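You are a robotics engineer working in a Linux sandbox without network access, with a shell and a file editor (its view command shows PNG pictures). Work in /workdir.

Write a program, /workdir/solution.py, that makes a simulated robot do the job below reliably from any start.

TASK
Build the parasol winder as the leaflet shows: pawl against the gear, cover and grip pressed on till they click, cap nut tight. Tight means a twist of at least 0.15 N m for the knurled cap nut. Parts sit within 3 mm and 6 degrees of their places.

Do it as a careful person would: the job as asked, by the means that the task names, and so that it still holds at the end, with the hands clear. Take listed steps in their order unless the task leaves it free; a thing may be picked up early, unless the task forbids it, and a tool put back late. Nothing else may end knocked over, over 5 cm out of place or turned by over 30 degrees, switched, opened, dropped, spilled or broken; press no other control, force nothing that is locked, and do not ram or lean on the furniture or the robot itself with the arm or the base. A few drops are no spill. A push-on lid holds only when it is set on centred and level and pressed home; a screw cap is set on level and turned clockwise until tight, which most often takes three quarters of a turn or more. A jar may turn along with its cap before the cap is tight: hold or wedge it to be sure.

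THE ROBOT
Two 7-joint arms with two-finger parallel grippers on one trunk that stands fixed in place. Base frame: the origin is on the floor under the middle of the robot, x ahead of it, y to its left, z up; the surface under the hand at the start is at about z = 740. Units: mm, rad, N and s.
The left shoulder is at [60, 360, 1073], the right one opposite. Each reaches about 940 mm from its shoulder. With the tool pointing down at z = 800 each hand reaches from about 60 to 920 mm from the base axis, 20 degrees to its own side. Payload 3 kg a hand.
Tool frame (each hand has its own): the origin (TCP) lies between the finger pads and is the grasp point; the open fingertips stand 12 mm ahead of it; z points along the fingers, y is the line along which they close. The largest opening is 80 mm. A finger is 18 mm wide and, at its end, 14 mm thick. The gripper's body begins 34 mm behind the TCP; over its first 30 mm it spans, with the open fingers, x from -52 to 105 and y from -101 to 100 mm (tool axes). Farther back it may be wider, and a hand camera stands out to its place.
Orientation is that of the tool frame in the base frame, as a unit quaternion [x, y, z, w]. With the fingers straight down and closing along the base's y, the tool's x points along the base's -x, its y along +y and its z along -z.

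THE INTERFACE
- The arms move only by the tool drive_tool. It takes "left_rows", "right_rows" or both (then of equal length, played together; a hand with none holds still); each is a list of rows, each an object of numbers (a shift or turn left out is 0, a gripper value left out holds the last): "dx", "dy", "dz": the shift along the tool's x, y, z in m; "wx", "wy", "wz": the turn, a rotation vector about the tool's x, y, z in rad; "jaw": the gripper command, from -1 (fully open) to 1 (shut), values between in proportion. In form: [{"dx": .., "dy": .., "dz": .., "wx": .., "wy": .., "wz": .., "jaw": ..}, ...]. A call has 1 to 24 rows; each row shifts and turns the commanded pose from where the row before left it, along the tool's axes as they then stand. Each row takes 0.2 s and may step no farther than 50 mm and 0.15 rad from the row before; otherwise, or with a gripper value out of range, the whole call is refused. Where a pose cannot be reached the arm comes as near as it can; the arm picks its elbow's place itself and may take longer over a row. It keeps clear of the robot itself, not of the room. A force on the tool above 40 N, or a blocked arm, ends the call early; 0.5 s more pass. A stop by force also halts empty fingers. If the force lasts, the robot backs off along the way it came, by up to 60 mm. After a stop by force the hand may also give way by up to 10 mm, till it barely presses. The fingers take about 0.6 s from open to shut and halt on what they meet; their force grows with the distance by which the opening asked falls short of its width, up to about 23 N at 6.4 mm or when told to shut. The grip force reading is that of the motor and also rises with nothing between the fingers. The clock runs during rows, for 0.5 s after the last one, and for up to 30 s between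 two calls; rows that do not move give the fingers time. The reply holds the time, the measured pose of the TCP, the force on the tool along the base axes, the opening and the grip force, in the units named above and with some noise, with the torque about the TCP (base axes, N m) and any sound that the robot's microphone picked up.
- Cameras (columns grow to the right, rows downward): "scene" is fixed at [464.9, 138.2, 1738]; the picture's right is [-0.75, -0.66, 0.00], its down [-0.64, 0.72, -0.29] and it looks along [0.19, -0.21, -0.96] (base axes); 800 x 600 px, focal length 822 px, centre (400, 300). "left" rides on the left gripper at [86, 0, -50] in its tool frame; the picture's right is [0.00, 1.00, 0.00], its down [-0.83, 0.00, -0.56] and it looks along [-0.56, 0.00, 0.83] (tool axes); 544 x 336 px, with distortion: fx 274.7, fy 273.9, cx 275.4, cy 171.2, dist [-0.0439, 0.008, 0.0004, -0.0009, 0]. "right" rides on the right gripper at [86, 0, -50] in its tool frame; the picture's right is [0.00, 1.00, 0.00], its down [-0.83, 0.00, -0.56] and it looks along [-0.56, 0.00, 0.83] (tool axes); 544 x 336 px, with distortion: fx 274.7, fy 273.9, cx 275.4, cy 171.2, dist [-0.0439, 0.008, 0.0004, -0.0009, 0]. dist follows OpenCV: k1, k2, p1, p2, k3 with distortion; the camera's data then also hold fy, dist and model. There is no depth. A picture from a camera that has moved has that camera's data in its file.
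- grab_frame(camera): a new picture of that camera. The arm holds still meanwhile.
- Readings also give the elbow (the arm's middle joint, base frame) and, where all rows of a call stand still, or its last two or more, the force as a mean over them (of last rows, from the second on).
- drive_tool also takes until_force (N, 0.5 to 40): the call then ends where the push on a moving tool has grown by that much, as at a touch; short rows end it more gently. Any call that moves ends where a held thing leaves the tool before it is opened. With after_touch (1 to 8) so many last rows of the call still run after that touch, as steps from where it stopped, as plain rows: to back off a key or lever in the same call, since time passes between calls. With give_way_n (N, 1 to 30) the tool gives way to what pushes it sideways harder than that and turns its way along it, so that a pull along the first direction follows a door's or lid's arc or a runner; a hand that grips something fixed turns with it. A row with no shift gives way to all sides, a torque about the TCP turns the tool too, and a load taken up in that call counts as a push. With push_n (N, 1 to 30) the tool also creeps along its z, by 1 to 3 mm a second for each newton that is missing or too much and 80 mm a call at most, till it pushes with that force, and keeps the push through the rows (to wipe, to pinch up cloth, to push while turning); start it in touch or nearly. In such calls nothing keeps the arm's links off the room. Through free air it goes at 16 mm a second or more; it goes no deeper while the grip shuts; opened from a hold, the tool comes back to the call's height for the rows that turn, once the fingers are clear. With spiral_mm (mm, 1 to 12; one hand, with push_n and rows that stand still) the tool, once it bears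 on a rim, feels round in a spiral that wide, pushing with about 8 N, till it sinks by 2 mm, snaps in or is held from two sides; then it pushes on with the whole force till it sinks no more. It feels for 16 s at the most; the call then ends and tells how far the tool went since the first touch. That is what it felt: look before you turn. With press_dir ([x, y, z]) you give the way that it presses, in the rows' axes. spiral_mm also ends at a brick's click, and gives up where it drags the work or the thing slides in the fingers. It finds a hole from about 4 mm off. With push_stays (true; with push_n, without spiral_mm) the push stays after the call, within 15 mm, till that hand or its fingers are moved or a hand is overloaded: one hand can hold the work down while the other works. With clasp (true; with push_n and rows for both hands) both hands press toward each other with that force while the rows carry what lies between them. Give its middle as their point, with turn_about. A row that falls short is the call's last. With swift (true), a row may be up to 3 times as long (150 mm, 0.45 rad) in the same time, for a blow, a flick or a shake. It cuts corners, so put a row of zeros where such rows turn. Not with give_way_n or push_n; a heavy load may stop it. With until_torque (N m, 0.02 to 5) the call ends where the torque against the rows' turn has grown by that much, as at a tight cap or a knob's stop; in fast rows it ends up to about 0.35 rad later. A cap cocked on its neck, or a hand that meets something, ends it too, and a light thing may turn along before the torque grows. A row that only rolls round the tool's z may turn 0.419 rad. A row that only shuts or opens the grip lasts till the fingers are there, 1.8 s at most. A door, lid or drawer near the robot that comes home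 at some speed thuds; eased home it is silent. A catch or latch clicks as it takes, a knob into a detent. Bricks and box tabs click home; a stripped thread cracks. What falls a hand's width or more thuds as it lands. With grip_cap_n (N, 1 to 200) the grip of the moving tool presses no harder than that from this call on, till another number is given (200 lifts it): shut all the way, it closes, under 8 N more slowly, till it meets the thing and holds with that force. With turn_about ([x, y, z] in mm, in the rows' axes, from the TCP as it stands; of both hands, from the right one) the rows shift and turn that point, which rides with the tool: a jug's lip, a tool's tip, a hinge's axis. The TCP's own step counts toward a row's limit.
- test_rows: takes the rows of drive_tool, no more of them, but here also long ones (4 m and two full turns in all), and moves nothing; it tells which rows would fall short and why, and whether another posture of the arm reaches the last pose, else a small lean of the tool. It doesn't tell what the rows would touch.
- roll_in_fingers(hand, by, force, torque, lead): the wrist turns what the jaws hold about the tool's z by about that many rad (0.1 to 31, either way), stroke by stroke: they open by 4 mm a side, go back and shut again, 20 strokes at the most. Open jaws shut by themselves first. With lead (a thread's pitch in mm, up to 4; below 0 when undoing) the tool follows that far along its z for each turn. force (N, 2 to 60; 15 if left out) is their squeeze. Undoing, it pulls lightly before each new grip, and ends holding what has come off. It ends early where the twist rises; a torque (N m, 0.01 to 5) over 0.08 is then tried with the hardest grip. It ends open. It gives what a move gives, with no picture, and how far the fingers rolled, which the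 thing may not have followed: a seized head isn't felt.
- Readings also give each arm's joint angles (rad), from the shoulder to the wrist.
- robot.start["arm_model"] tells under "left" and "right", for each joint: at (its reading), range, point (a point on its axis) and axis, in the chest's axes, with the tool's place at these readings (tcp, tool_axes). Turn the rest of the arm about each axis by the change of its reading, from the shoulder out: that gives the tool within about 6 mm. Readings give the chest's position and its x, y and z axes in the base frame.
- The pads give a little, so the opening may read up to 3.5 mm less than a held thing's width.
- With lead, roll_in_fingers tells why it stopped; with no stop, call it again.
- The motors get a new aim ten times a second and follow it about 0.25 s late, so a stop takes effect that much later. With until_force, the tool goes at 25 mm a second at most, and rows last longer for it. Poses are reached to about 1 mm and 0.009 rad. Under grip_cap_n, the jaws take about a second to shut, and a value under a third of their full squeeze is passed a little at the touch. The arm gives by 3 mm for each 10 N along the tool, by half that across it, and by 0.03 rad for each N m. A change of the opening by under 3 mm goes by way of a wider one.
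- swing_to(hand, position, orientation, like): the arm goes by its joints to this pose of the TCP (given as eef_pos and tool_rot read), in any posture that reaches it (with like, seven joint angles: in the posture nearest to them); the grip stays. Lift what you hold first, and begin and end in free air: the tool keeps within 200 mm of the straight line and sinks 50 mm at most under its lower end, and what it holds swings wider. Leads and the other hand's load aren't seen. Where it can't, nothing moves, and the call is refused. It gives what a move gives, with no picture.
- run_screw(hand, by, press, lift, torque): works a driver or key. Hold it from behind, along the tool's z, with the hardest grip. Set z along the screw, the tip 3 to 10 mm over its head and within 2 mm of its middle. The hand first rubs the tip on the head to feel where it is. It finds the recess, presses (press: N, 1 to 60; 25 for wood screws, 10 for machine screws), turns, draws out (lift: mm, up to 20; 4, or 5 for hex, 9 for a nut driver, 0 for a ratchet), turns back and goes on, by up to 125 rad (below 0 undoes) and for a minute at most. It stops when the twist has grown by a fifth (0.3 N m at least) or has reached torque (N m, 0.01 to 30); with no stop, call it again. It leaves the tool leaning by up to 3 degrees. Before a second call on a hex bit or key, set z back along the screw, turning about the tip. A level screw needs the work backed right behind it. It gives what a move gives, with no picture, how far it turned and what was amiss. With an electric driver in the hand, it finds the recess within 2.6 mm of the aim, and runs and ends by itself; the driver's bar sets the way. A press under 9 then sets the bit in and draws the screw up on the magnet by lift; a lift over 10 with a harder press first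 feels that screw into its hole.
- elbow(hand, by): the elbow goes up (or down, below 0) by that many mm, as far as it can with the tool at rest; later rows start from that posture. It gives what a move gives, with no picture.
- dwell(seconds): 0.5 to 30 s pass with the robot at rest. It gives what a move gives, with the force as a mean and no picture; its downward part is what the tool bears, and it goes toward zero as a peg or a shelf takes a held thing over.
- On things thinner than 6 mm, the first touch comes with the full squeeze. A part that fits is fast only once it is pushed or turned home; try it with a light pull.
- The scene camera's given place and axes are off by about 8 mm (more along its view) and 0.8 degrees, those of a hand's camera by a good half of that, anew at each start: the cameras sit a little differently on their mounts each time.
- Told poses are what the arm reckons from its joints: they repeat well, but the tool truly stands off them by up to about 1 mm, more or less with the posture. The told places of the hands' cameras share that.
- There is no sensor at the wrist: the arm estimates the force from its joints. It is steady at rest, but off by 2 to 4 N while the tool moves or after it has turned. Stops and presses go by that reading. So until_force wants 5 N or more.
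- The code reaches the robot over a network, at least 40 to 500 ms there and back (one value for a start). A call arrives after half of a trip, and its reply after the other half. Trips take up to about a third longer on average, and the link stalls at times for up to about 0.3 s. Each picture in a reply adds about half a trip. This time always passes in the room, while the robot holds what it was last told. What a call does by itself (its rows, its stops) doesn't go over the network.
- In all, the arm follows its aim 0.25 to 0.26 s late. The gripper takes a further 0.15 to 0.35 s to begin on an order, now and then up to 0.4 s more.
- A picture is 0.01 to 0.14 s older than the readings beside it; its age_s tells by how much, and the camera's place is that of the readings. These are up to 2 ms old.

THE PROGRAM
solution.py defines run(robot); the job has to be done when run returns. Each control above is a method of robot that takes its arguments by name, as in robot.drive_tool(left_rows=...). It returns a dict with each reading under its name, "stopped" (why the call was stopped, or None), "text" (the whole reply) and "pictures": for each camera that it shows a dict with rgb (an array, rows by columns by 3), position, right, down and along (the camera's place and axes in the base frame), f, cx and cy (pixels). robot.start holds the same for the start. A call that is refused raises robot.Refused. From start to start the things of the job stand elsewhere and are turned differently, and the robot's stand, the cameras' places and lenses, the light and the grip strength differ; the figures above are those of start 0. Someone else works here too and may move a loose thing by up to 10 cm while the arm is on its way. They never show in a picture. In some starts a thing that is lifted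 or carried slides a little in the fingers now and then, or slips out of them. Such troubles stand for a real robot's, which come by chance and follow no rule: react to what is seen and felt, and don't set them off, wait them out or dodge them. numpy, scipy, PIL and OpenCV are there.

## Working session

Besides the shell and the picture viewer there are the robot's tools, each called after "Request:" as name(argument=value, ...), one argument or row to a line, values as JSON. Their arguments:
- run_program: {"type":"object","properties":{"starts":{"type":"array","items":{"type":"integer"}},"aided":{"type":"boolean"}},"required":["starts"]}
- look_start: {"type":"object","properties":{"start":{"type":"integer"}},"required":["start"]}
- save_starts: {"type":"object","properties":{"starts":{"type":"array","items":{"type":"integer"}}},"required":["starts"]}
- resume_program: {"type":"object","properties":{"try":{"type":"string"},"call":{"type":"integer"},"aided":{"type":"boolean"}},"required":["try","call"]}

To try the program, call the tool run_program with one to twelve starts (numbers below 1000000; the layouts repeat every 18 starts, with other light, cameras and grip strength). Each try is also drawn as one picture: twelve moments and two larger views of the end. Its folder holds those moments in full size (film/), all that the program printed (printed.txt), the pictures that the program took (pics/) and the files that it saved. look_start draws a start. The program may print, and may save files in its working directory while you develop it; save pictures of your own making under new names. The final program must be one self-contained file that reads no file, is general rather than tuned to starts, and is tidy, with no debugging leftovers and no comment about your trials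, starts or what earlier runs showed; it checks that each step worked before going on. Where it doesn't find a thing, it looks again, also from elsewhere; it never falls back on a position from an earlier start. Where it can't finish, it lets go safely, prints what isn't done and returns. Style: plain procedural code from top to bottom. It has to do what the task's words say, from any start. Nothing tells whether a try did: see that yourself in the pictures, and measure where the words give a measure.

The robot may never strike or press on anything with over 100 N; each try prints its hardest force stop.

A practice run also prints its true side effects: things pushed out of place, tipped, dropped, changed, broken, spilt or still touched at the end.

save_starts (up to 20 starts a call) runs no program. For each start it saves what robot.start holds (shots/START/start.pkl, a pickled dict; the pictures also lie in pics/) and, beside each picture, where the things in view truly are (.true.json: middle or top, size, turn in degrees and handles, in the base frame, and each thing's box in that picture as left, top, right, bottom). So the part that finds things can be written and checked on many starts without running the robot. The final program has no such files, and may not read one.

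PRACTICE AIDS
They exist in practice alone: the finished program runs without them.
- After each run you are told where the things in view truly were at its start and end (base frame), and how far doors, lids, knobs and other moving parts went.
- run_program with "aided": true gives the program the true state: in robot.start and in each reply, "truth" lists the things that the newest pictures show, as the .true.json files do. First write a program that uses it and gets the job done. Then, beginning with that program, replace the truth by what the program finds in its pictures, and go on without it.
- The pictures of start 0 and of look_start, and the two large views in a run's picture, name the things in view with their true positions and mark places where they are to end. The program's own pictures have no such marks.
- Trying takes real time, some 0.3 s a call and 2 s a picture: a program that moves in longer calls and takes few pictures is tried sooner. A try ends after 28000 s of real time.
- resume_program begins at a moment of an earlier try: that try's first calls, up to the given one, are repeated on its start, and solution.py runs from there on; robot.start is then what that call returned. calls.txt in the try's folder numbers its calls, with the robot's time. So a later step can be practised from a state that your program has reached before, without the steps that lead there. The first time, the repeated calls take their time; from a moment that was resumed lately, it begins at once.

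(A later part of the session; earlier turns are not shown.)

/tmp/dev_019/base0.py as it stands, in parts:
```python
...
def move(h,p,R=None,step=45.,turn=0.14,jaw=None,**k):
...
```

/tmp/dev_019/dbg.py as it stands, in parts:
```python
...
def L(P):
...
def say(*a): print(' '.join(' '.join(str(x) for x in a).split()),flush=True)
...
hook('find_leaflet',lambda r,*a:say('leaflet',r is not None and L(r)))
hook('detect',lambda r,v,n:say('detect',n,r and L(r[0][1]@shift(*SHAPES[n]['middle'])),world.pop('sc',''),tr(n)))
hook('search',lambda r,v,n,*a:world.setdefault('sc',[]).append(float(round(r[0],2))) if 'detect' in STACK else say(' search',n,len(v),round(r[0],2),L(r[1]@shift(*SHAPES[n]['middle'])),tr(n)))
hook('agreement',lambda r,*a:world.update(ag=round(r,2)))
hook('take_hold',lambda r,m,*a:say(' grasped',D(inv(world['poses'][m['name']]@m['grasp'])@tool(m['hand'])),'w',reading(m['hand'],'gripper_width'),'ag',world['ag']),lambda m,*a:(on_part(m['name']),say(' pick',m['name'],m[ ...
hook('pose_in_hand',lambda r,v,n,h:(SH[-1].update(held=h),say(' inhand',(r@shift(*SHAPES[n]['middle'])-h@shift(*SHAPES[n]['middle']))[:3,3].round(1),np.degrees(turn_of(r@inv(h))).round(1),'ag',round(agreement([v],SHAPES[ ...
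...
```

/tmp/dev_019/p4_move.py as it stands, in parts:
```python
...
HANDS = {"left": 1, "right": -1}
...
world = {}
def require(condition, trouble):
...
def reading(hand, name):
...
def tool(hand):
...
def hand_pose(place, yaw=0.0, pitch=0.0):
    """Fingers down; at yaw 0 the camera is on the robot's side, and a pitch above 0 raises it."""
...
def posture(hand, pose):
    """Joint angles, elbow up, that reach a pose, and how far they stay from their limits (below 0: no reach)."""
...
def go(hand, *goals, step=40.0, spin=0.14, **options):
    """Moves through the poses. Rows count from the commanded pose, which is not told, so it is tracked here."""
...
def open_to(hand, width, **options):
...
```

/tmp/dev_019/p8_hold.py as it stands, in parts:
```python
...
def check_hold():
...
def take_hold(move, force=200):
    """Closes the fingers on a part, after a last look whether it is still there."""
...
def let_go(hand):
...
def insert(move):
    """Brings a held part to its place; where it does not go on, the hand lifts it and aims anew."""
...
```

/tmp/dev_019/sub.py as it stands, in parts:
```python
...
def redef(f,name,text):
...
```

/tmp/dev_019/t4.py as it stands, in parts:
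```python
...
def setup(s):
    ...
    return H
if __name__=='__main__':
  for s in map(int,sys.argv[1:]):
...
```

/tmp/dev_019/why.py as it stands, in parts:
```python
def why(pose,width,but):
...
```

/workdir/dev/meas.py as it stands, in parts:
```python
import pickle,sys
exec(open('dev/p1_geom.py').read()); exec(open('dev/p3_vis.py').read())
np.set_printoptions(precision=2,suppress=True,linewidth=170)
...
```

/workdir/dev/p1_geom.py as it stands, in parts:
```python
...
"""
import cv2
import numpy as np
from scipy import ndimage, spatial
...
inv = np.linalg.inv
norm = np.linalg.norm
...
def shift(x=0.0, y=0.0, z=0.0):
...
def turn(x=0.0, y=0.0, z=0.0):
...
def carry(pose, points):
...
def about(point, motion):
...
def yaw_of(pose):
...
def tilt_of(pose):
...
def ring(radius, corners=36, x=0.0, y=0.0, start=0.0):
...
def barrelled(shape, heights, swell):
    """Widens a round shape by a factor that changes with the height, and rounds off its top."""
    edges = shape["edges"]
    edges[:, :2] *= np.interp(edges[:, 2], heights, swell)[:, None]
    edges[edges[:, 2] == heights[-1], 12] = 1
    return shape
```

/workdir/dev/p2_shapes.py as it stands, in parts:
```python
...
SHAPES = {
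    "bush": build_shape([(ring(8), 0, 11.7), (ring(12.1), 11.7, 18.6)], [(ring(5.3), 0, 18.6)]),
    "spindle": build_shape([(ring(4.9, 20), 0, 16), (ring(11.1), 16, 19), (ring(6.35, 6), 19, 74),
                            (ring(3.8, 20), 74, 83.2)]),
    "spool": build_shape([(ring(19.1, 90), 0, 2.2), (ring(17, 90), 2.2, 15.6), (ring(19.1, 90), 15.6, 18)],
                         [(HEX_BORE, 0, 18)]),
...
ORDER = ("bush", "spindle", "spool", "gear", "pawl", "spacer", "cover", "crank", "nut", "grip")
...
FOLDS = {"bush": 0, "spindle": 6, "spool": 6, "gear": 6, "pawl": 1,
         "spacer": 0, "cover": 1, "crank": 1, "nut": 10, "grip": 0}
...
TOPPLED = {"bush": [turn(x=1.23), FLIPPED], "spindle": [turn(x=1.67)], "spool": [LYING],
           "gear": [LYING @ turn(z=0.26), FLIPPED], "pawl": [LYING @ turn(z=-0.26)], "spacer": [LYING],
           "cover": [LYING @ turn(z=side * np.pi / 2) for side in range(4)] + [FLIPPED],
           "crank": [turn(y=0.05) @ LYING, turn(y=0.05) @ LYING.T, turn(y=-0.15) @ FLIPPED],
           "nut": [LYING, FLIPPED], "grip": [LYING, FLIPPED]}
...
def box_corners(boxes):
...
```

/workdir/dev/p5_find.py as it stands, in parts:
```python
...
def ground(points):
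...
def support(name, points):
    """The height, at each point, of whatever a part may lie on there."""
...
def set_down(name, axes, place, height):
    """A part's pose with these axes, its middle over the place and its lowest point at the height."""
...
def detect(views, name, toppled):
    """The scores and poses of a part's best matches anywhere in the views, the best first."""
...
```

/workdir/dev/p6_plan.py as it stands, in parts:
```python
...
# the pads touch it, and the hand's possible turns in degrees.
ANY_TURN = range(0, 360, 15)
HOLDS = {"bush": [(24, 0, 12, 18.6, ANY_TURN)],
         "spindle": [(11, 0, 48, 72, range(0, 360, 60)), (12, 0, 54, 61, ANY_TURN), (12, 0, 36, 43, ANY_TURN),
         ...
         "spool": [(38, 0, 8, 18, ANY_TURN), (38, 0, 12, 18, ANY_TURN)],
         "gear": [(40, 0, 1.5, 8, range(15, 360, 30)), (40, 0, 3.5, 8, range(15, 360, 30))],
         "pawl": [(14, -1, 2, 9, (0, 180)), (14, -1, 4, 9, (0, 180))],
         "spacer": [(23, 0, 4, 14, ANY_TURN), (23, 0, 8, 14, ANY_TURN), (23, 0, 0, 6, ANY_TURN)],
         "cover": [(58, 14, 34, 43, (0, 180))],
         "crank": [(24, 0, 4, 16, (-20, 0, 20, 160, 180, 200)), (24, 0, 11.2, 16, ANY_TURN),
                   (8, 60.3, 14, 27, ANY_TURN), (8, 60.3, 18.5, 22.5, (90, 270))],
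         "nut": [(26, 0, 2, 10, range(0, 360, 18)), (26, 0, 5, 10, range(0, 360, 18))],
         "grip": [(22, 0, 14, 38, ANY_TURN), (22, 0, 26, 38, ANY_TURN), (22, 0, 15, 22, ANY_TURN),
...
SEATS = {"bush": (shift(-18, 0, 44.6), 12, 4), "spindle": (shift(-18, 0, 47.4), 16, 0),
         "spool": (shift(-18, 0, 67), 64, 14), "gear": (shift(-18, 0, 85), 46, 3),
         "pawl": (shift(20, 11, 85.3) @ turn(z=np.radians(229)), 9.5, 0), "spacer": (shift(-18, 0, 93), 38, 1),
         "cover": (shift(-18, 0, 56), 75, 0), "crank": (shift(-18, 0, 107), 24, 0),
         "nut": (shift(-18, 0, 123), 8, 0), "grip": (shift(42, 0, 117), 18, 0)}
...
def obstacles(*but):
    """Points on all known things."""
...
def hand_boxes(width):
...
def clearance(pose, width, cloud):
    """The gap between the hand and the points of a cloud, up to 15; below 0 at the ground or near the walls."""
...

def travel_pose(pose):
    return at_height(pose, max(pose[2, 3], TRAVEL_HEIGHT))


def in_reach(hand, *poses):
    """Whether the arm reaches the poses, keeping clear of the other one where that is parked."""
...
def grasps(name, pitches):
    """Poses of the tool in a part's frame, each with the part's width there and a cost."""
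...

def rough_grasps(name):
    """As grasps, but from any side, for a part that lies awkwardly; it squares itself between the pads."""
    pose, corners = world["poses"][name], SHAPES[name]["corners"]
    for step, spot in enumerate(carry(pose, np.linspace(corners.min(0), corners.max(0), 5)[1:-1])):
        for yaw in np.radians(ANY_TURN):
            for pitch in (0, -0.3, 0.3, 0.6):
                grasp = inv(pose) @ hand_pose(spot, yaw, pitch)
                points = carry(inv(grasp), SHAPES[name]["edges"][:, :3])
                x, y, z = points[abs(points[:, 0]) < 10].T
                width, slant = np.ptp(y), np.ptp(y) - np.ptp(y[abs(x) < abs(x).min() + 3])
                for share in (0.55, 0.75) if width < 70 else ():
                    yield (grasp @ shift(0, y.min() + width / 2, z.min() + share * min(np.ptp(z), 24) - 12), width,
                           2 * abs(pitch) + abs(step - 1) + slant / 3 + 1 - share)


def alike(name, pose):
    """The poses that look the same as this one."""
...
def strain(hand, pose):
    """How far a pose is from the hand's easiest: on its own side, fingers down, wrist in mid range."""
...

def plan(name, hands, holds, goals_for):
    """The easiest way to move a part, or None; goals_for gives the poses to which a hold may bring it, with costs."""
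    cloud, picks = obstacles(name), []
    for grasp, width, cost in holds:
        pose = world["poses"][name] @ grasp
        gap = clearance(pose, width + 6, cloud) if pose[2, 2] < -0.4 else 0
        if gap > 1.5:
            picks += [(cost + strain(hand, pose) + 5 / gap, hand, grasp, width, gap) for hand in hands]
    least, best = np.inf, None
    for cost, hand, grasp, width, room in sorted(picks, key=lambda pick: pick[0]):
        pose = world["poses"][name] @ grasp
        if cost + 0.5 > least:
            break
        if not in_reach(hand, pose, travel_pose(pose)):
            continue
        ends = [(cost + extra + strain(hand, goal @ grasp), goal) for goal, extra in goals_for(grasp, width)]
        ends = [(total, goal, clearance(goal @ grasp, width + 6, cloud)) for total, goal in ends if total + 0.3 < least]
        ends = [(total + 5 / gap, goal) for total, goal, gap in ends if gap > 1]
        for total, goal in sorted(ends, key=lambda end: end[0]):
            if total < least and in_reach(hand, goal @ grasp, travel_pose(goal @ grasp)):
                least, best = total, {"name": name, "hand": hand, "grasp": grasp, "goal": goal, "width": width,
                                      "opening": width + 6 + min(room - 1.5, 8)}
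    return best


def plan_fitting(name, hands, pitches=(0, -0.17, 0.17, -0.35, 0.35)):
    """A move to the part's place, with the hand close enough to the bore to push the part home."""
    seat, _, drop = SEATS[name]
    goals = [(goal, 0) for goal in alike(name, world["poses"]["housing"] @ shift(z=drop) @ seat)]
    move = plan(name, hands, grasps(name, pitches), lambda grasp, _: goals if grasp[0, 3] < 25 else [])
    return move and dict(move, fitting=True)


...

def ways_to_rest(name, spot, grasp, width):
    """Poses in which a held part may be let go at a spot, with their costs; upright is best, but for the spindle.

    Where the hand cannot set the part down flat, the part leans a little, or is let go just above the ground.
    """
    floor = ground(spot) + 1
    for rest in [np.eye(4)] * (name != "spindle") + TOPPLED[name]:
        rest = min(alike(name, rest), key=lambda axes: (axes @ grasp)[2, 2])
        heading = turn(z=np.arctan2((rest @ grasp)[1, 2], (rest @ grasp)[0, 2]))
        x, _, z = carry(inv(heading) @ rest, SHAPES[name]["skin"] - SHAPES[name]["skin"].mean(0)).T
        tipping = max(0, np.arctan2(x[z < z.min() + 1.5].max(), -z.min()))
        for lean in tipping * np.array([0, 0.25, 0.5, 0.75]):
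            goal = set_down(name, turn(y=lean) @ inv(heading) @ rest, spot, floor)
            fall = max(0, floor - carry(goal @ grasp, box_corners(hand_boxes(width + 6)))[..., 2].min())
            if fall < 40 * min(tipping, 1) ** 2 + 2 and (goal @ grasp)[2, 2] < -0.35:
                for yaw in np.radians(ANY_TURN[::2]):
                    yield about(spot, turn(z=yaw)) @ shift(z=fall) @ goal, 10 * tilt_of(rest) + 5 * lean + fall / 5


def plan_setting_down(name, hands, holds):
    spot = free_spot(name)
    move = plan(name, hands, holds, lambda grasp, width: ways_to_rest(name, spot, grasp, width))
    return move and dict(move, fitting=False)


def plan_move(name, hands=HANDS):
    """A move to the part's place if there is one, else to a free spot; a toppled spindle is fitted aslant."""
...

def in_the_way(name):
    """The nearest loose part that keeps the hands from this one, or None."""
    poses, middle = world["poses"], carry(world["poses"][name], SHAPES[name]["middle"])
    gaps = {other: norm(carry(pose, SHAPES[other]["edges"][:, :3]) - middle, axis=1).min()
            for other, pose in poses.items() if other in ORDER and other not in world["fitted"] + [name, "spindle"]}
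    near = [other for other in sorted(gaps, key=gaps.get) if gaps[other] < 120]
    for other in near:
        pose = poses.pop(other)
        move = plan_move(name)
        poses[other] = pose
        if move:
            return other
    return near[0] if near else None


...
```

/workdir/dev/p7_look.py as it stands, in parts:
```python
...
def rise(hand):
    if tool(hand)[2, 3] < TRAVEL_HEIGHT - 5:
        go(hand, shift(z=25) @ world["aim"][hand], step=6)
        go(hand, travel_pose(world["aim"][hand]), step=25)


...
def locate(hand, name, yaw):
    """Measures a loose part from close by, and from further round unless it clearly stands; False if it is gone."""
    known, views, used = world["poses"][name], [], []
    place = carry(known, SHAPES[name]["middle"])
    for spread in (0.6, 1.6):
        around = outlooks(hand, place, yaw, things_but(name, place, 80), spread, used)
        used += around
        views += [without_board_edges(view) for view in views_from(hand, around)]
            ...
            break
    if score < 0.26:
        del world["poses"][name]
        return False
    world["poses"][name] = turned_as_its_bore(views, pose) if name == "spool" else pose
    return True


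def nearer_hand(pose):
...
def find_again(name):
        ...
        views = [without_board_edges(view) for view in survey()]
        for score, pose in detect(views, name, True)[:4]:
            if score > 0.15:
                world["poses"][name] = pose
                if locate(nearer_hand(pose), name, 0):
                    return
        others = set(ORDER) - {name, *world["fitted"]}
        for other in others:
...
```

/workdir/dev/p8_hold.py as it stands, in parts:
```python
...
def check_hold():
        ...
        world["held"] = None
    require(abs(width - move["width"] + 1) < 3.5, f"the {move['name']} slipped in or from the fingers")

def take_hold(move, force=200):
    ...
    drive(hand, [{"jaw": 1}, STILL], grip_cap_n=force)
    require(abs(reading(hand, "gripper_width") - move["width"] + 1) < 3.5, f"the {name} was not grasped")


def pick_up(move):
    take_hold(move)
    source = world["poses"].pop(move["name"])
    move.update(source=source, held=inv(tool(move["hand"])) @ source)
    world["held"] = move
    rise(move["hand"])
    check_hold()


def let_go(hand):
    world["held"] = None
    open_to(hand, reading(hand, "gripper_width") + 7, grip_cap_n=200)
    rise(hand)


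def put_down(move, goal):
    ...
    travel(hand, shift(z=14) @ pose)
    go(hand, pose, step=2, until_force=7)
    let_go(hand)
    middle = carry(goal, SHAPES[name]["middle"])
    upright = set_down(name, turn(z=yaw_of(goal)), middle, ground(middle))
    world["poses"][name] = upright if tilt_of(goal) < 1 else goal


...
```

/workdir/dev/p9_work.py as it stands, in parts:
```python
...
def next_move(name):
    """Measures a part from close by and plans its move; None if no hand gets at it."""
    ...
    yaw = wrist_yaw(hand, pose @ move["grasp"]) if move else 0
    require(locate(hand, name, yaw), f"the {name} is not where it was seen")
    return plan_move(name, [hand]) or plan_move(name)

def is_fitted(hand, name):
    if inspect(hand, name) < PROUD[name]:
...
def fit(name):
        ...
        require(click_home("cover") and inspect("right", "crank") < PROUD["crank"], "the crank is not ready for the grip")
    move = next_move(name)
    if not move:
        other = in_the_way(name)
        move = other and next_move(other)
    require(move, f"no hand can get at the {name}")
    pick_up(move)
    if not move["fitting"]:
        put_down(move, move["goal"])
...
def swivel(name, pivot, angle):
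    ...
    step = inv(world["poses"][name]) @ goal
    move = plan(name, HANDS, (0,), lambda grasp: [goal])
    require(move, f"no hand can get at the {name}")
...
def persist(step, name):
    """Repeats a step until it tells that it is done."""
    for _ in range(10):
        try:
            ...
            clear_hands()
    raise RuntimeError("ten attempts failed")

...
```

```bash
cd /workdir; export OMP_NUM_THREADS=1 OPENBLAS_NUM_THREADS=1; cat > /tmp/e.py <<'E'
import sys; sys.path.insert(0,'dev'); from sub import *
sub('p6_plan.py','''        rest = min(alike(name, rest), key=lambda axes: (axes @ grasp)[2, 2])
''','''        if FOLDS[name] != 1:
            rest = rest @ turn(z=-np.pi / 2 - np.arctan2(grasp[1, 2], grasp[0, 2]))
''','''    move = plan(name, hands, grasps(name, pitches), lambda grasp, _: goals if grasp[0, 3] < 25 else [])
    return move and dict(move, fitting=True)
''','''    return plan(name, hands, grasps(name, pitches), lambda grasp, _: goals if grasp[0, 3] < 25 else [])
''','dict(move, fitting=False)','dict(move, aside=True)',
'''"opening": width + 6 + min(room - 1.5, 8)}''','''"opening": width + 6 + min(room - 1.5, 8), "aside": False}''')
redef('p6_plan.py','in_the_way','''
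def in_the_way(name):
    """A loose part that keeps the hands from this one, or None."""
    poses, middle = dict(world["poses"]), carry(world["poses"][name], SHAPES[name]["middle"])
    gaps = {other: norm(carry(pose, SHAPES[other]["skin"]) - middle, axis=1).min()
            for other, pose in poses.items() if other in ORDER and other not in world["fitted"] + [name, "spindle"]}
    blocking = None
    for other in sorted(gaps, key=gaps.get):
        if gaps[other] < 120 and not blocking:
            del world["poses"][other]
            blocking = plan_move(name) and other
    world["poses"] = poses
    return blocking
''')
sub('p9_work.py','plan(name, HANDS, (0,), lambda grasp: [goal])','plan(name, HANDS, grasps(name, (0,)), lambda *_: [(goal, 0)])',
'''        move = other and next_move(other)
''','''        move = other and next_move(other) or plan_setting_down(name, HANDS, rough_grasps(name))
''','if not move["fitting"]:','if move["aside"]:','range(10):','range(15):','ten attempts','fifteen attempts',
'require(locate(hand, name, yaw), f','require(locate(hand, name, yaw) > 0, f')
sub('dbg.py',"'fit' if m.get('fitting') else 'aside'","('aside t%.1f z%.0f'%(tilt_of(m['goal']),carry(m['goal'],SHAPES[m['name']]['corners'])[:,2].min()-ground(m['goal'][:3,3]))) if m['aside'] else 'fit'","lambda r,v,n:say('detect'","lambda r,v,n,*a:say('detect'")
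sub('p8_hold.py','''    require(abs(reading(hand, "gripper_width") - move["width"] + 1) < 3.5, f"the {name} was not grasped")
''','''    width, least = reading(hand, "gripper_width"), 4 if move["aside"] else move["width"] - 4.5
    require(least < width < move["width"] + 2.5, f"the {name} was not grasped")
    move["width"] = width
''','''    require(abs(width - move["width"] + 1) < 3.5, f''','''    require(width > 3 and (move["aside"] or abs(width - move["width"]) < 3), f''',
'''    take_hold(move)
    source = world["poses"].pop(move["name"])
    move.update(source=source, held=inv(tool(move["hand"])) @ source)
    world["held"] = move
    rise(move["hand"])
    check_hold()
''','''    take_hold(move)
    hand, source = move["hand"], world["poses"].pop(move["name"])
    move.update(source=source, held=inv(tool(hand)) @ source)
    require(go(hand, shift(z=25) @ world["aim"][hand], step=5, until_force=12), f"the {move['name']} did not come up")
    world["held"] = move
    go(hand, travel_pose(world["aim"][hand]), step=25)
    check_hold()
''','''    open_to(hand, reading(hand, "gripper_width") + 7, grip_cap_n=200)
    rise(hand)
''','''    open_to(hand, reading(hand, "gripper_width") + 7, grip_cap_n=200)
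    rise(hand)
''','''    go(hand, pose, step=2, until_force=7)
    let_go(hand)
    middle = carry(goal, SHAPES[name]["middle"])
    upright = set_down(name, turn(z=yaw_of(goal)), middle, ground(middle))
    world["poses"][name] = upright if tilt_of(goal) < 1 else goal
''','''    go(hand, pose, step=2, until_force=7)
    let_go(hand)
    middle = carry(goal, SHAPES[name]["middle"])
    world["poses"][name] = set_down(name, turn(z=yaw_of(goal)) if tilt_of(goal) < 1.1 else goal, middle, ground(middle))
''')
sub('p7_look.py','''        go(hand, shift(z=25) @ world["aim"][hand], step=6)
''','''        go(hand, shift(z=25) @ world["aim"][hand] if world["held"] else world["aim"][hand] @ shift(z=-25), step=6)
''','''stands; False if it is gone."""''','''stands; gives the match, or 0."""''','''        del world["poses"][name]
        return False
''','''        del world["poses"][name]
        return 0
''','''if name == "spool" else pose
    return True
''','''if name == "spool" else pose
    return score
''','''        for score, pose in detect(views, name, True)[:4]:
            if score > 0.15:
                world["poses"][name] = pose
                if locate(nearer_hand(pose), name, 0):
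                    return
''','''        best, found = 0, None
        for score, pose in detect(views, name, True)[:4]:
            if score > 0.15 and best < 0.36:
                world["poses"][name] = pose
                score = locate(nearer_hand(pose), name, 0)
                if score > best:
                    best, found = score, world["poses"][name]
        if best:
            world["poses"][name] = found
            return
''')
sub('p7_look.py','"""Measures a loose part from close by, and from further round unless it clearly stands; gives the match, or 0."""','"""Measures a loose part from close by, and from further round unless it clearly stands; its score, 0 if gone."""')
E
python3 /tmp/e.py; cat > dev/t12.py <<'E'
"""t12.py PART SEED N : drops a part in a random steady pose near the winder or the leaflet, and plans its recovery"""
exec(open('dev/t4.py').read().split("if __name__")[0])
exec(open('dev/why.py').read())
rng=np.random.default_rng(int(sys.argv[2])); from collections import Counter
for n in sys.argv[1].split(','):
  C=Counter(); T0=time.time()
  for k in range(int(sys.argv[3])):
    s=rng.integers(18); H=setup(s); world['fitted']=list(ORDER[:ORDER.index(n)])
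    for m in world['fitted']: world['poses'][m]=H@SEATS[m][0]
    c0=carry(world['poses'][n],SHAPES[n]['middle']); LF=inv(world['poses']['leaflet']); kind=k%3
    R_=([np.eye(4)]*(n!='spindle')+TOPPLED[n]); R_=R_[rng.integers(len(R_))]
    while True:
        c=[c0+np.r_[rng.normal(0,45,2),0],carry(H,np.r_[rng.normal(0,55,2),0]),carry(H,(rng.uniform(-200,200),rng.uniform(150,230),0))][kind]
        A=turn(z=rng.uniform(0,7))@R_@turn(z=rng.uniform(0,7)*(FOLDS[n]!=1 and n!='gear'))
        P_=set_down(n,A,c,support(n,c)); pts=carry(P_,SHAPES[n]['edges'][:,:3])
        if (pts[:,2]-support(n,pts)).min()>-.5 and carry(LF,pts)[:,2].min()>3 and (support(n,pts)>support(n,c)-2).mean()>.7: break
    world['poses'][n]=P_; t0=time.time(); chain=[f't{np.degrees(tilt_of(P_)):.0f}']
    for _ in range(6):
        mv=plan_move(n); who=n; tag=''
        if not mv:
            who=in_the_way(n); mv=who and plan_move(who)
        if not mv: who=n; tag='R'; mv=plan_setting_down(n,HANDS,rough_grasps(n))
        if not mv: chain.append('NONE'); break
        if not mv['aside']: chain.append('fit'); break
        g=mv['goal']; mid=carry(g,SHAPES[who]['middle']); fall=carry(g,SHAPES[who]['corners'])[:,2].min()-ground(mid)-1
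        sk=SHAPES[who]['edges'][:,:3]-SHAPES[who]['skin'].mean(0); q=g.copy()
        while True:
            q2=max([turn(*v,0)@q for v in ring(.02,16)],key=lambda q:(sk@q[2,:3]).min())
            if (sk@q2[2,:3]).min()<=(sk@q[2,:3]).min()+1e-3: break
            q=q2
        chain.append(tag+f'{np.degrees(tilt_of(g))/10:.0f}0>{np.degrees(tilt_of(q))/10:.0f}0'+(f'f{fall/5:.0f}x5' if fall>3 else '') if who==n else 'aside')
        world['poses'][who]=set_down(who,q if tilt_of(q)>.1 else turn(z=yaw_of(q)),mid,ground(mid))
    C[' '.join(chain)]+=1
    if chain[-1]!='fit': print('  ',s,chain,L(P_@shift(*SHAPES[n]['middle'])),'x',c[0].round(),round(time.time()-t0),flush=True)
  print(n,dict(sorted(C.items())),round(time.time()-T0),flush=True)
E
(timeout 570 python3 dev/t12.py pawl,gear,nut,bush,spacer 1 18 > /tmp/o1 2>&1 & timeout 570 python3 dev/t12.py grip,crank,spool,cover,spindle 1 18 > /tmp/o2 2>&1; wait); cat /tmp/o1 /tmp/o2
```

```text
   2 ['t0', 'NONE'] [-76.4 181.6  -6.2] yaw 107.4 lean [0. 0.] x 892.0 0
   8 ['t0', 'NONE'] [-27.   37.1  16.1] yaw -16.4 lean [0. 0.] x 697.0 2
   8 ['t90', 'NONE'] [-39.5 178.1  -5.6] yaw 120.7 lean [59.3 30.7] x 838.0 0
pawl {'t0 00>00 fit': 1, 't0 NONE': 2, 't0 R00>00 fit': 4, 't0 aside fit': 1, 't0 fit': 5, 't90 NONE': 1, 't90 R30>00 fit': 2, 't90 R40>00f4x5 fit': 1, 't90 R50>40f1x5 R00>00f1x5 fit': 1} 28
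   8 ['t180', 'R180>180', 'R180>180', 'R180>180', 'R180>180', 'R180>180', 'R180>180'] [253.4 -22.6   4. ] yaw -37.5 lean [-0. -0.] x 637.0 36
   13 ['t180', 'R180>180', 'R180>180', 'R180>180', 'R180>180', 'R180>180', 'R180>180'] [-84.4 150.8   4. ] yaw -94.4 lean [-0.  0.] x 761.0 30
   2 ['t180', 'R180>180', 'R180>180', 'R180>180', 'R180>180', 'R180>180', 'R180>180'] [-125.6   71.3    4. ] yaw -84.5 lean [-0. -0.] x 781.0 32
gear {'t0 fit': 3, 't180 R100>90 20>00 fit': 1, 't180 R180>180 R100>100f1x5 20>00 fit': 1, 't180 R180>180 R100>180f1x5 R100>90f1x5 20>00 fit': 1, 't180 R180>180 R100>90f1x5 20>00 fit': 3, 't180 R180>180 R180>180 R100>90f1x5 20>00 fit': 1, 't180 R180>180 R180>180 R180>180 R100>90f1x5 20>00 fit': 1, 't180 R180>180 R180>180 R180>180 R180>180 R180>180 R180>180': 3, 't90 20>00 fit': 1, 't90 R40>00 fit': 1, 't90 R60>00 fit': 2} 219
   8 ['t180', 'NONE'] [-27.5 -48.3  18.7] yaw 58.6 lean [0. 0.] x 612.0 5
   11 ['t90', 'NONE'] [-17.   45.3  25.2] yaw -6.4 lean [ 6.4 83.6] x 655.0 4
nut {'t0 fit': 3, 't180 100>100f1x5 30>00 fit': 2, 't180 100>90f1x5 30>00 fit': 1, 't180 180>180 100>90f1x5 30>00 fit': 2, 't180 90>90 20>00 fit': 1, 't180 NONE': 1, 't90 20>00 fit': 1, 't90 20>00f1x5 fit': 1, 't90 30>00 fit': 1, 't90 30>00f1x5 fit': 1, 't90 50>00f1x5 fit': 1, 't90 50>00f2x5 fit': 1, 't90 NONE': 1, 't90 R50>00 fit': 1} 47
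   0 ['t180', 'R180>180', 'R180>180', 'R180>180', 'R180>180', 'R180>180', 'R180>180'] [ -70.2 -171.4   -1.3] yaw -177.0 lean [ 0. -0.] x 489.0 63
   15 ['t180', 'R180>180', 'R180>180', 'R180>180', 'R180>180', 'R180>180', 'R180>180'] [-185.8 -126.7   -1.3] yaw -174.0 lean [0. 0.] x 483.0 66
   9 ['t180', 'R180>180', 'R180>180', 'R180>180', 'R180>180', 'R180>180', 'R180>180'] [ 65.6 -67.9   9.3] yaw -98.0 lean [-0.  0.] x 542.0 57
   6 ['t180', 'NONE'] [ 42.  172.7  -1.3] yaw 99.7 lean [0. 0.] x 783.0 0
   16 ['t180', 'R180>180', 'R180>180', 'R180>180', 'R180>180', 'R180>180', 'R180>180'] [ 19.  -44.7  21.1] yaw 20.5 lean [0. 0.] x 565.0 49
   2 ['t180', 'NONE'] [-153.   178.4   -1.3] yaw -159.4 lean [0. 0.] x 888.0 1
```

```bash
cd /workdir; export OMP_NUM_THREADS=1 OPENBLAS_NUM_THREADS=1; cat > /tmp/e.py <<'E'
import sys; sys.path.insert(0,'dev'); from sub import *
redef('p6_plan.py','rough_grasps','''
def rough_grasps(name):
    """As grasps, but from any side, for a part that lies awkwardly; it squares itself between the pads."""
    pose, shape = world["poses"][name], SHAPES[name]
    for yaw, pitch, side in product(np.radians(ANY_TURN), np.arange(-0.36, 1, 0.12), (0, -1, 1)):
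        grasp = inv(pose) @ hand_pose(carry(pose, shape["skin"].mean(0)), yaw, pitch)
        grasp = grasp @ shift(side * max(6, np.ptp(carry(inv(grasp), shape["skin"])[:, 0]) / 4))
        points = carry(inv(grasp), shape["edges"][:, :3])
        x, y, z = points[abs(points[:, 0]) < 10].T
        width, slant = np.ptp(y), np.ptp(y) - np.ptp(y[abs(x) < abs(x).min() + 3])
        for share in (0.55, 0.75) if width < 70 else ():
            yield (grasp @ shift(0, y.min() + width / 2, z.min() + share * min(np.ptp(z), 24) - 12), width,
                   2 * abs(pitch) + abs(side) + slant / 3 + 1 - share)
''')
sub('p1_geom.py','import cv2\n','from itertools import product\n\nimport cv2\n')
sub('p6_plan.py','''{"bush": [(24, 0, 12, 18.6, ANY_TURN)],''','''{"bush": [(24, 0, 12, 18.6, ANY_TURN), (16, 0, 0, 7, ANY_TURN)],''',
'''         "gear": [(40, 0, 1.5, 8, range(15, 360, 30)), (40, 0, 3.5, 8, range(15, 360, 30))],''','''         "gear": [(40, 0, 1.5, 8, TOOTH_GAPS), (40, 0, 3.5, 8, TOOTH_GAPS), (40, 0, 0, 4.5, TOOTH_GAPS)],''',
'ANY_TURN = range(0, 360, 15)\n','ANY_TURN, TOOTH_GAPS, RIBS = range(0, 360, 15), range(15, 360, 30), range(0, 360, 18)\n',
'''[(26, 0, 2, 10, range(0, 360, 18)), (26, 0, 5, 10, range(0, 360, 18))]''','''[(26, 0, 2, 10, RIBS), (26, 0, 5, 10, RIBS), (26, 0, 0, 6, RIBS)]''',
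'''"cover": [(58, 14, 34, 43, (0, 180))],''','''"cover": [(58, 14, 34, 43, (0, 180))] + [(58, x, 15, 27, (0, 180)) for x in (-22, 58)],''')
redef('p6_plan.py','plan','''
def plan(name, hands, holds, goals_for):
    """The easiest way to move a part, or None; goals_for gives the poses to which a hold may bring it, with costs."""
    cloud, options = obstacles(name), []
    for grasp, width, cost in holds:
        pose = world["poses"][name] @ grasp
        room = clearance(pose, width + 6, cloud) if pose[2, 2] < -0.4 and fits_hand(name, grasp, width) else 0
        goals = list(goals_for(grasp, width)) if room > 1.5 else []
        for hand in hands if goals else ():
            effort = cost + strain(hand, pose) + 5 / room
            options.append((effort + min(extra for _, extra in goals), effort, goals, {
                "name": name, "hand": hand, "grasp": grasp, "width": width, "opening": width + 6 + min(room - 1.5, 8)}))
    least, best = np.inf, None
    for bound, effort, goals, move in sorted(options, key=lambda option: option[0]):
        hand, grasp, pose = move["hand"], move["grasp"], world["poses"][name] @ move["grasp"]
        if bound + 0.5 > least:
            break
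        for goal, extra in goals if in_reach(hand, pose, travel_pose(pose)) else ():
            end = goal @ grasp
            total = effort + extra + strain(hand, end)
            room = clearance(end, move["width"] + 6, cloud) if total + 0.3 < least else 0
            if room > 1 and total + 5 / room < least and in_reach(hand, end, travel_pose(end)):
                least, best = total + 5 / room, dict(move, goal=goal, aside=False)
    return best
''')
sub('p6_plan.py','''def travel_pose(''','''def fits_hand(name, grasp, width):
    """Whether a part stays out of the open fingers and the body of the hand."""
    boxes, points = hand_boxes(width + 6), carry(inv(grasp), SHAPES[name]["skin"])[:, None]
    return not ((points > boxes[:, 0]) & (points < boxes[:, 1])).all(2).any()


def travel_pose(''')
E
python3 /tmp/e.py; (timeout 570 python3 dev/t12.py pawl,gear,nut,bush,spacer 1 18 > /tmp/o1 2>&1 & timeout 570 python3 dev/t12.py grip,crank,spool,cover,spindle 1 18 > /tmp/o2 2>&1; wait); cat /tmp/o1 /tmp/o2
```

```text
   2 ['t0', 'NONE'] [-76.4 181.6  -6.2] yaw 107.4 lean [0. 0.] x 892.0 1
   8 ['t0', 'NONE'] [-27.   37.1  16.1] yaw -16.4 lean [0. 0.] x 697.0 8
   8 ['t90', 'NONE'] [-39.5 178.1  -5.6] yaw 120.7 lean [59.3 30.7] x 838.0 1
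pawl {'t0 00>00 fit': 1, 't0 NONE': 2, 't0 R00>00 fit': 4, 't0 aside fit': 1, 't0 fit': 5, 't90 NONE': 1, 't90 R30>00 fit': 2, 't90 R40>00f1x5 fit': 1, 't90 R50>00 fit': 1} 58
   12 ['t180', '180>180', '180>180', '180>180', '180>180', '180>180', '180>180'] [ 21.9 103.5   4. ] yaw -16.6 lean [-0. -0.] x 714.0 6
   11 ['t180', '180>180', '180>180', '180>180', '180>180', '180>180', '180>180'] [ 62.  150.4   4. ] yaw -64.8 lean [-0. -0.] x 760.0 6
   10 ['t180', '180>180', '180>180', '180>180', '180>180', '180>180', '180>180'] [ 248.  -206.1   -6.6] yaw 162.6 lean [0. 0.] x 404.0 6
   11 ['t180', '180>180', '180>180', '180>180', '180>180', '180>180', '180>180'] [257.  -66.4   4. ] yaw -64.7 lean [-0. -0.] x 544.0 6
   10 ['t180', '180>180', '180>180', '180>180', '180>180', '180>180', '180>180'] [ 275.1 -214.    -6.6] yaw 176.1 lean [0. 0.] x 396.0 6
   6 ['t180', '180>180', '180>180', '180>180', '180>180', '180>180', '180>180'] [  44.9 -116.1   -6.6] yaw 84.9 lean [ 0. -0.] x 494.0 5
   17 ['t180', '180>180', '180>180', '180>180', '180>180', '180>180', '180>180'] [-51.3 184.5  -6.6] yaw 112.2 lean [0. 0.] x 794.0 4
   8 ['t180', '180>180', '180>180', '180>180', '180>180', '180>180', '180>180'] [253.4 -22.6   4. ] yaw -37.5 lean [-0. -0.] x 637.0 5
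   1 ['t180', '180>180', '180>180', '180>180', '180>180', '180>180', '180>180'] [ 24.5 -18.3  63. ] yaw -40.1 lean [-0. -0.] x 592.0 5
   13 ['t180', '180>180', '180>180', '180>180', '180>180', '180>180', '180>180'] [-84.4 150.8   4. ] yaw -94.4 lean [-0.  0.] x 761.0 4
   2 ['t180', '180>180', '180>180', '180>180', '180>180', '180>180', '180>180'] [-125.6   71.3    4. ] yaw -84.5 lean [-0. -0.] x 781.0 5
gear {'t0 fit': 3, 't180 180>180 180>180 180>180 180>180 180>180 180>180': 11, 't90 20>00 fit': 1, 't90 R20>00 fit': 1, 't90 R60>00 fit': 2} 76
nut {'t0 fit': 3, 't180 100>100 30>00 fit': 1, 't180 100>90 20>00 fit': 3, 't180 100>90 30>00 fit': 1, 't180 90>90 20>00 fit': 2, 't90 20>00 fit': 1, 't90 20>00f1x5 fit': 1, 't90 30>00 fit': 1, 't90 30>00f1x5 fit': 1, 't90 50>00 fit': 1, 't90 50>00f2x5 fit': 1, 't90 R30>00 fit': 1, 't90 R50>00 fit': 1} 47
   0 ['t180', '180>180', '180>180', '180>180', '180>180', '180>180', '180>180'] [ -70.2 -171.4   -1.3] yaw -177.0 lean [ 0. -0.] x 489.0 16
   15 ['t180', '180>180', '180>180', '180>180', '180>180', '180>180', '180>180'] [-185.8 -126.7   -1.3] yaw -174.0 lean [0. 0.] x 483.0 21
   9 ['t180', '180>180', '180>180', '180>180', '180>180', '180>180', '180>180'] [ 65.6 -67.9   9.3] yaw -98.0 lean [-0.  0.] x 542.0 14
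   6 ['t180', 'NONE'] [ 42.  172.7  -1.3] yaw 99.7 lean [0. 0.] x 783.0 1
   16 ['t180', '180>180', '180>180', '180>180', '180>180', '180>180', '180>180'] [ 19.  -44.7  21.1] yaw 20.5 lean [0. 0.] x 565.0 13
   2 ['t180', 'NONE'] [-153.   178.4   -1.3] yaw -159.4 lean [0. 0.] x 888.0 2
   6 ['t180', '180>180', '180>180', '180>180', '180>180', '180>180', '180>180'] [-294.9  -54.2    9.3] yaw -152.6 lean [-0.  0.] x 556.0 15
   13 ['t180', 'aside', '180>180', '180>180', '180>180', '180>180', '180>180'] [-129.8   65.7    9.3] yaw -112.7 lean [0. 0.] x 676.0 10
bush {'t0 fit': 5, 't180 180>180 180>180 180>180 180>180 180>180 180>180': 5, 't180 NONE': 2, 't180 aside 180>180 180>180 180>180 180>180 180>180': 1, 't70 10>00 fit': 1, 't70 20>00 fit': 1, 't70 R70>70 10>00 fit': 1, 't70 fit': 2} 101
spacer {'t0 aside fit': 1, 't0 fit': 7, 't90 20>00 fit': 3, 't90 30>00 fit': 1, 't90 30>00f1x5 fit': 1, 't90 50>00f2x5 fit': 1, 't90 50>00f7x5 fit': 1, 't90 R30>00f1x5 fit': 1, 't90 R50>00 fit': 2} 35
```

```bash
cd /workdir; export OMP_NUM_THREADS=1 OPENBLAS_NUM_THREADS=1; cat > /tmp/e.py <<'E'
import sys; sys.path.insert(0,'dev'); from sub import *
sub('p1_geom.py','''    edges = shape["edges"]
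    edges[:, :2] *= np.interp(edges[:, 2], heights, swell)[:, None]
    edges[edges[:, 2] == heights[-1], 12] = 1
''','''    for points in (shape["edges"], shape["skin"]):
        points[:, :2] *= np.interp(points[:, 2], heights, swell)[:, None]
    shape["edges"][shape["edges"][:, 2] == heights[-1], 12] = 1
''')
redef('p6_plan.py','ways_to_rest','''
def tipping_angle(name, axes):
    """How far a part that rests with these axes can lean towards +x and still fall back."""
    leans = np.arange(0, 1.5, 0.03)
    x, _, z = carry(axes, SHAPES[name]["skin"] - SHAPES[name]["skin"].mean(0)).T
    heights = (np.outer(np.sin(leans), x) - np.outer(np.cos(leans), z)).max(1)
    before_fall = np.cumprod(heights > np.maximum.accumulate(heights) - 0.5)
    return leans[(heights * before_fall).argmax()]


def ways_to_rest(name, spot, grasp, width):
    """Poses in which a held part may be let go at a spot, with their costs; upright is best, but for the spindle.

    Where the hand cannot set the part down flat, the part leans a little, or is let go just above the ground.
    """
    floor, hand = ground(spot) + 1, carry(grasp, box_corners(hand_boxes(width + 6)))
    for rest in [np.eye(4)] * (name != "spindle") + TOPPLED[name]:
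        if FOLDS[name] != 1:
            rest = rest @ turn(z=-np.pi / 2 - np.arctan2(grasp[1, 2], grasp[0, 2]))
        rest = turn(z=-np.arctan2((rest @ grasp)[1, 2], (rest @ grasp)[0, 2])) @ rest
        tipping = tipping_angle(name, rest)
        for share in (0, 0.25, 0.5, 0.75):
            goal = set_down(name, turn(y=share * tipping) @ rest, spot, floor)
            fall = max(0, floor - carry(goal, hand)[..., 2].min())
            if fall < np.clip(40 * tipping ** 2, 14, 30) and (goal @ grasp)[2, 2] < -0.3:
                for yaw in np.radians(ANY_TURN[::2]):
                    yield about(spot, turn(z=yaw)) @ shift(z=fall) @ goal, 10 * tilt_of(rest) + 4 * share + fall / 5
''')
sub('t12.py','.min()>-.5 and','.min()>-1.6 and',"if not mv: chain.append('NONE'); break","""if not mv:
            chain.append('NONE'); Q=world['poses'][n]; cl=obstacles(n); G=list(rough_grasps(n)); ok=[g for g,w,c_ in G if clearance(Q@g,w+6,cl)>1.5]
            print('     clear',len(ok),'margin',max([posture(h,Q@g)[1] for g in ok for h in HANDS]+[-9]),'reach',sum(in_reach(h,Q@g) for g in ok for h in HANDS),sum(in_reach(h,Q@g,travel_pose(Q@g)) for g in ok for h in HANDS),'leaf',L(world['poses']['leaflet'])[:32],Counter(' '.join(x.split(':')[0] for x in why(Q@g,w+6,n).split() if ':' in x) for g,w,_ in G[::5]).most_common(4)); break""")
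E
python3 /tmp/e.py; (timeout 570 python3 dev/t12.py pawl,gear,nut,bush,spacer 1 18 > /tmp/o1 2>&1 & timeout 570 python3 dev/t12.py grip,crank,spool,cover,spindle 1 18 > /tmp/o2 2>&1; wait); cat /tmp/o1 /tmp/o2
```

```text
     clear 0 margin -9 reach 0 0 leaf [  0. 200. -10.] yaw 0.0 lean [  [('board leaflet cover ground', 107), ('board leaflet ground', 86), ('board leaflet crank ground', 51), ('leaflet cover', 17)]
   2 ['t0', 'NONE'] [-76.4 181.6  -6.2] yaw 107.4 lean [0. 0.] x 892.0 4
     clear 0 margin -9 reach 0 0 leaf [  0. 200. -10.] yaw 0.0 lean [  [('housing pole bush spindle spool gear', 214), ('housing pole spindle spool gear cover', 46), ('housing pole bush spindle spool gear cover', 28), ('housing pole spindle spool gear', 19)]
   8 ['t0', 'NONE'] [-27.   37.1  16.1] yaw -16.4 lean [0. 0.] x 697.0 15
     clear 2 margin -1.0 reach 0 0 leaf [  0. 200. -10.] yaw 0.0 lean [  [('board leaflet cover ground', 172), ('board leaflet ground', 60), ('board leaflet spacer ground', 22), ('board leaflet spacer cover ground', 17)]
   8 ['t90', 'NONE'] [-39.5 178.1  -5.6] yaw 120.7 lean [59.3 30.7] x 838.0 5
pawl {'t0 00>00 fit': 1, 't0 NONE': 2, 't0 R00>00 fit': 4, 't0 aside fit': 1, 't0 fit': 5, 't90 NONE': 1, 't90 R30>00 fit': 2, 't90 R40>00f1x5 fit': 1, 't90 R50>00 fit': 1} 65
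gear {'t0 fit': 3, 't180 100>90f2x5 20>00 fit': 6, 't180 180>180 100>90f2x5 20>00 fit': 5, 't90 20>00 fit': 1, 't90 R20>00 fit': 1, 't90 R60>00 fit': 2} 33
nut {'t0 fit': 3, 't180 100>90 20>00 fit': 3, 't180 100>90f1x5 30>00 fit': 2, 't180 50>00f4x5 fit': 1, 't180 90>90 20>00 fit': 1, 't90 20>00 fit': 1, 't90 30>00 fit': 2, 't90 50>00 fit': 2, 't90 50>00f1x5 fit': 1, 't90 R30>00 fit': 1, 't90 R50>00 fit': 1} 37
     clear 0 margin -9 reach 0 0 leaf [117.2 198.1 -10.3] yaw 3.0 lean [('board leaflet spindle ground', 260), ('board leaflet spindle', 28), ('board leaflet ground', 12), ('housing pole board leaflet spindle ground', 11)]
   6 ['t180', 'NONE'] [ 42.  172.7  -1.3] yaw 99.7 lean [0. 0.] x 783.0 5
     clear 0 margin -9 reach 0 0 leaf [  0. 200. -10.] yaw 0.0 lean [  [('board leaflet cover ground', 149), ('board leaflet spindle cover ground', 70), ('board leaflet spindle ground', 27), ('leaflet cover', 22)]
   2 ['t180', 'NONE'] [-153.   178.4   -1.3] yaw -159.4 lean [0. 0.] x 888.0 7
bush {'t0 fit': 5, 't180 100>70 00>00f1x5 fit': 2, 't180 110>70 fit': 3, 't180 NONE': 2, 't180 aside 110>70 00>00f1x5 fit': 1, 't70 10>00 fit': 1, 't70 20>00 fit': 1, 't70 R70>70 00>00f1x5 fit': 1, 't70 fit': 2} 31
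spacer {'t0 aside fit': 1, 't0 fit': 7, 't90 20>00 fit': 3, 't90 30>00 fit': 1, 't90 50>00 fit': 1, 't90 50>00f2x5 fit': 1, 't90 90>90 20>00 fit': 1, 't90 R50>00 fit': 3} 32
grip {'t0 00>00 fit': 1, 't0 fit': 7, 't180 110>90 00>00 fit': 1, 't180 90>90 10>00 fit': 2, 't90 00>00 fit': 2, 't90 10>00 fit': 1, 't90 90>90 00>00 fit': 2, 't90 90>90 10>00 fit': 1, 't90 R90>90 10>00 fit': 1} 43
crank {'t0 00>00 fit': 1, 't0 fit': 6, 't171 R120>90 10>00 fit': 1, 't171 R130>90 10>00 fit': 1, 't171 R60>00f1x5 fit': 1, 't171 R60>00f4x5 fit': 1, 't90 10>00 fit': 3, 't90 20>00 fit': 1, 't90 30>00 fit': 1, 't90 40>40f3x5 fit': 1, 't90 90>90 10>00 fit': 1} 26
spool {'t0 aside fit': 1, 't0 fit': 6, 't90 20>00 fit': 5, 't90 30>00 fit': 2, 't90 50>00 fit': 3, 't90 aside 50>00f2x5 fit': 1} 26
```

```bash
cd /workdir; export OMP_NUM_THREADS=1 OPENBLAS_NUM_THREADS=1; cat > /tmp/e.py <<'E'
import sys; sys.path.insert(0,'dev'); from sub import *
sub('p6_plan.py','''def in_the_way(name):''','''def plan_rough_move(name):
    return plan_setting_down(name, HANDS, rough_grasps(name))


def in_the_way(name, planner):''','blocking = plan_move(name) and other','blocking = planner(name) and other','world["fitted"] + [name, "spindle"]}','world["fitted"] + [name]}')
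sub('p9_work.py','''    move = next_move(name)
    if not move:
        other = in_the_way(name)
        move = other and next_move(other) or plan_setting_down(name, HANDS, rough_grasps(name))
''','''    move = next_move(name) or make_room(name, plan_move) or plan_rough_move(name) or make_room(name, plan_rough_move)
''','''def is_fitted(''','''def make_room(name, planner):
    """The move of a loose part that keeps a planner from moving this one, or None."""
    other = in_the_way(name, planner)
    return other and (next_move(other) or plan_rough_move(other))


def is_fitted(''')
sub('t12.py','''            who=in_the_way(n); mv=who and plan_move(who)
        if not mv: who=n; tag='R'; mv=plan_setting_down(n,HANDS,rough_grasps(n))
''','''            who=in_the_way(n,plan_move); mv=who and (plan_move(who) or plan_rough_move(who))
        if not mv: who=n; tag='R'; mv=plan_rough_move(n)
        if not mv:
            who=in_the_way(n,plan_rough_move); mv=who and (plan_move(who) or plan_rough_move(who))
''',"    while True:\n        c=[","    for tries in range(9999):\n        if tries>300: kind=0\n        c=[")
E
python3 /tmp/e.py; (timeout 570 python3 dev/t12.py spindle,pawl,bush 1 24 > /tmp/o1 2>&1 & timeout 570 python3 dev/t12.py cover,grip 2 24 > /tmp/o2 2>&1; wait); cat /tmp/o1 /tmp/o2
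```

```text
     clear 0 margin -9 reach 0 0 leaf [  0. 200. -10.] yaw 0.0 lean [  [('board leaflet cover ground', 124), ('board leaflet cover', 72), ('board leaflet', 24), ('leaflet cover', 19)]
   8 ['t96', 'NONE'] [-139.8  188.6   -1.4] yaw -90.1 lean [84.2 -1.2] x 849.0 7
     clear 18 margin -1.0 reach 0 0 leaf [  0. 200. -10.] yaw 0.0 lean [  [('housing pole bush', 137), ('housing pole', 70), ('pole', 36), ('pole cover', 3)]
   2 ['t96', 'NONE'] [-54.9  48.   21. ] yaw 98.8 lean [80.6  7.5] x 758.0 12
     clear 0 margin -9 reach 0 0 leaf [  0. 200. -10.] yaw 0.0 lean [  [('board leaflet ground', 100), ('board leaflet', 77), ('leaflet', 37), ('board leaflet crank ground', 33)]
   14 ['t96', 'NONE'] [ 18.1 187.1  -1.1] yaw -24.8 lean [-80.9  -7. ] x 797.0 6
     clear 0 margin -9 reach 0 0 leaf [ -0. 200. -10.] yaw 0.0 lean [  [('board leaflet grip ground', 111), ('board leaflet ground', 95), ('board leaflet', 31), ('board leaflet grip', 18)]
   4 ['t96', 'NONE'] [157.  185.7  -1.8] yaw -108.8 lean [-79.6   8.7] x 796.0 5
spindle {'t96 100>100 fit': 10, 't96 100>90 fit': 1, 't96 NONE': 4, 't96 R100>100 fit': 5, 't96 R100>90 fit': 1, 't96 aside R100>100 fit': 1, 't96 fit': 2} 73
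pawl {'t0 R00>00 fit': 6, 't0 fit': 5, 't90 R30>00 fit': 5, 't90 R40>00f1x5 fit': 1, 't90 R40>00f3x5 fit': 1, 't90 R40>00f4x5 fit': 1, 't90 R40>00f5x5 fit': 1, 't90 R50>00 fit': 1, 't90 R60>90 R40>00 fit': 1, 't90 aside R40>00 fit': 1, 't90 aside R50>00f1x5 fit': 1} 67
bush {'t0 00>00 fit': 1, 't0 fit': 6, 't180 100>70 00>00f1x5 fit': 1, 't180 110>70 00>00f1x5 fit': 1, 't180 110>70 fit': 1, 't180 110>70f1x5 00>00f1x5 fit': 2, 't180 110>70f2x5 00>00 fit': 1, 't180 R180>180 110>70 fit': 1, 't180 aside 110>70f2x5 00>00f1x5 fit': 1, 't70 00>00 fit': 2, 't70 00>00f1x5 fit': 1, 't70 20>00 fit': 1, 't70 R30>00f1x5 fit': 1, 't70 R70>70 fit': 2, 't70 aside 10>00 fit': 1, 't70 aside 20>00 fit': 1} 36
cover {'t0 fit': 4, 't180 50>00f1x5 fit': 2, 't180 90>90 00>00 fit': 3, 't90 00>00 fit': 4, 't90 R20>00 fit': 1, 't90 R40>00 fit': 10} 67
grip {'t0 fit': 9, 't180 110>90 00>00 fit': 5, 't180 110>90 10>00 fit': 1, 't180 90>90 10>00 fit': 2, 't90 10>00 fit': 1, 't90 20>00 fit': 1, 't90 90>90 00>00 fit': 1, 't90 90>90 10>00 fit': 1, 't90 R00>00 fit': 1, 't90 R20>00 fit': 1, 't90 R20>00f2x5 fit': 1} 63
```

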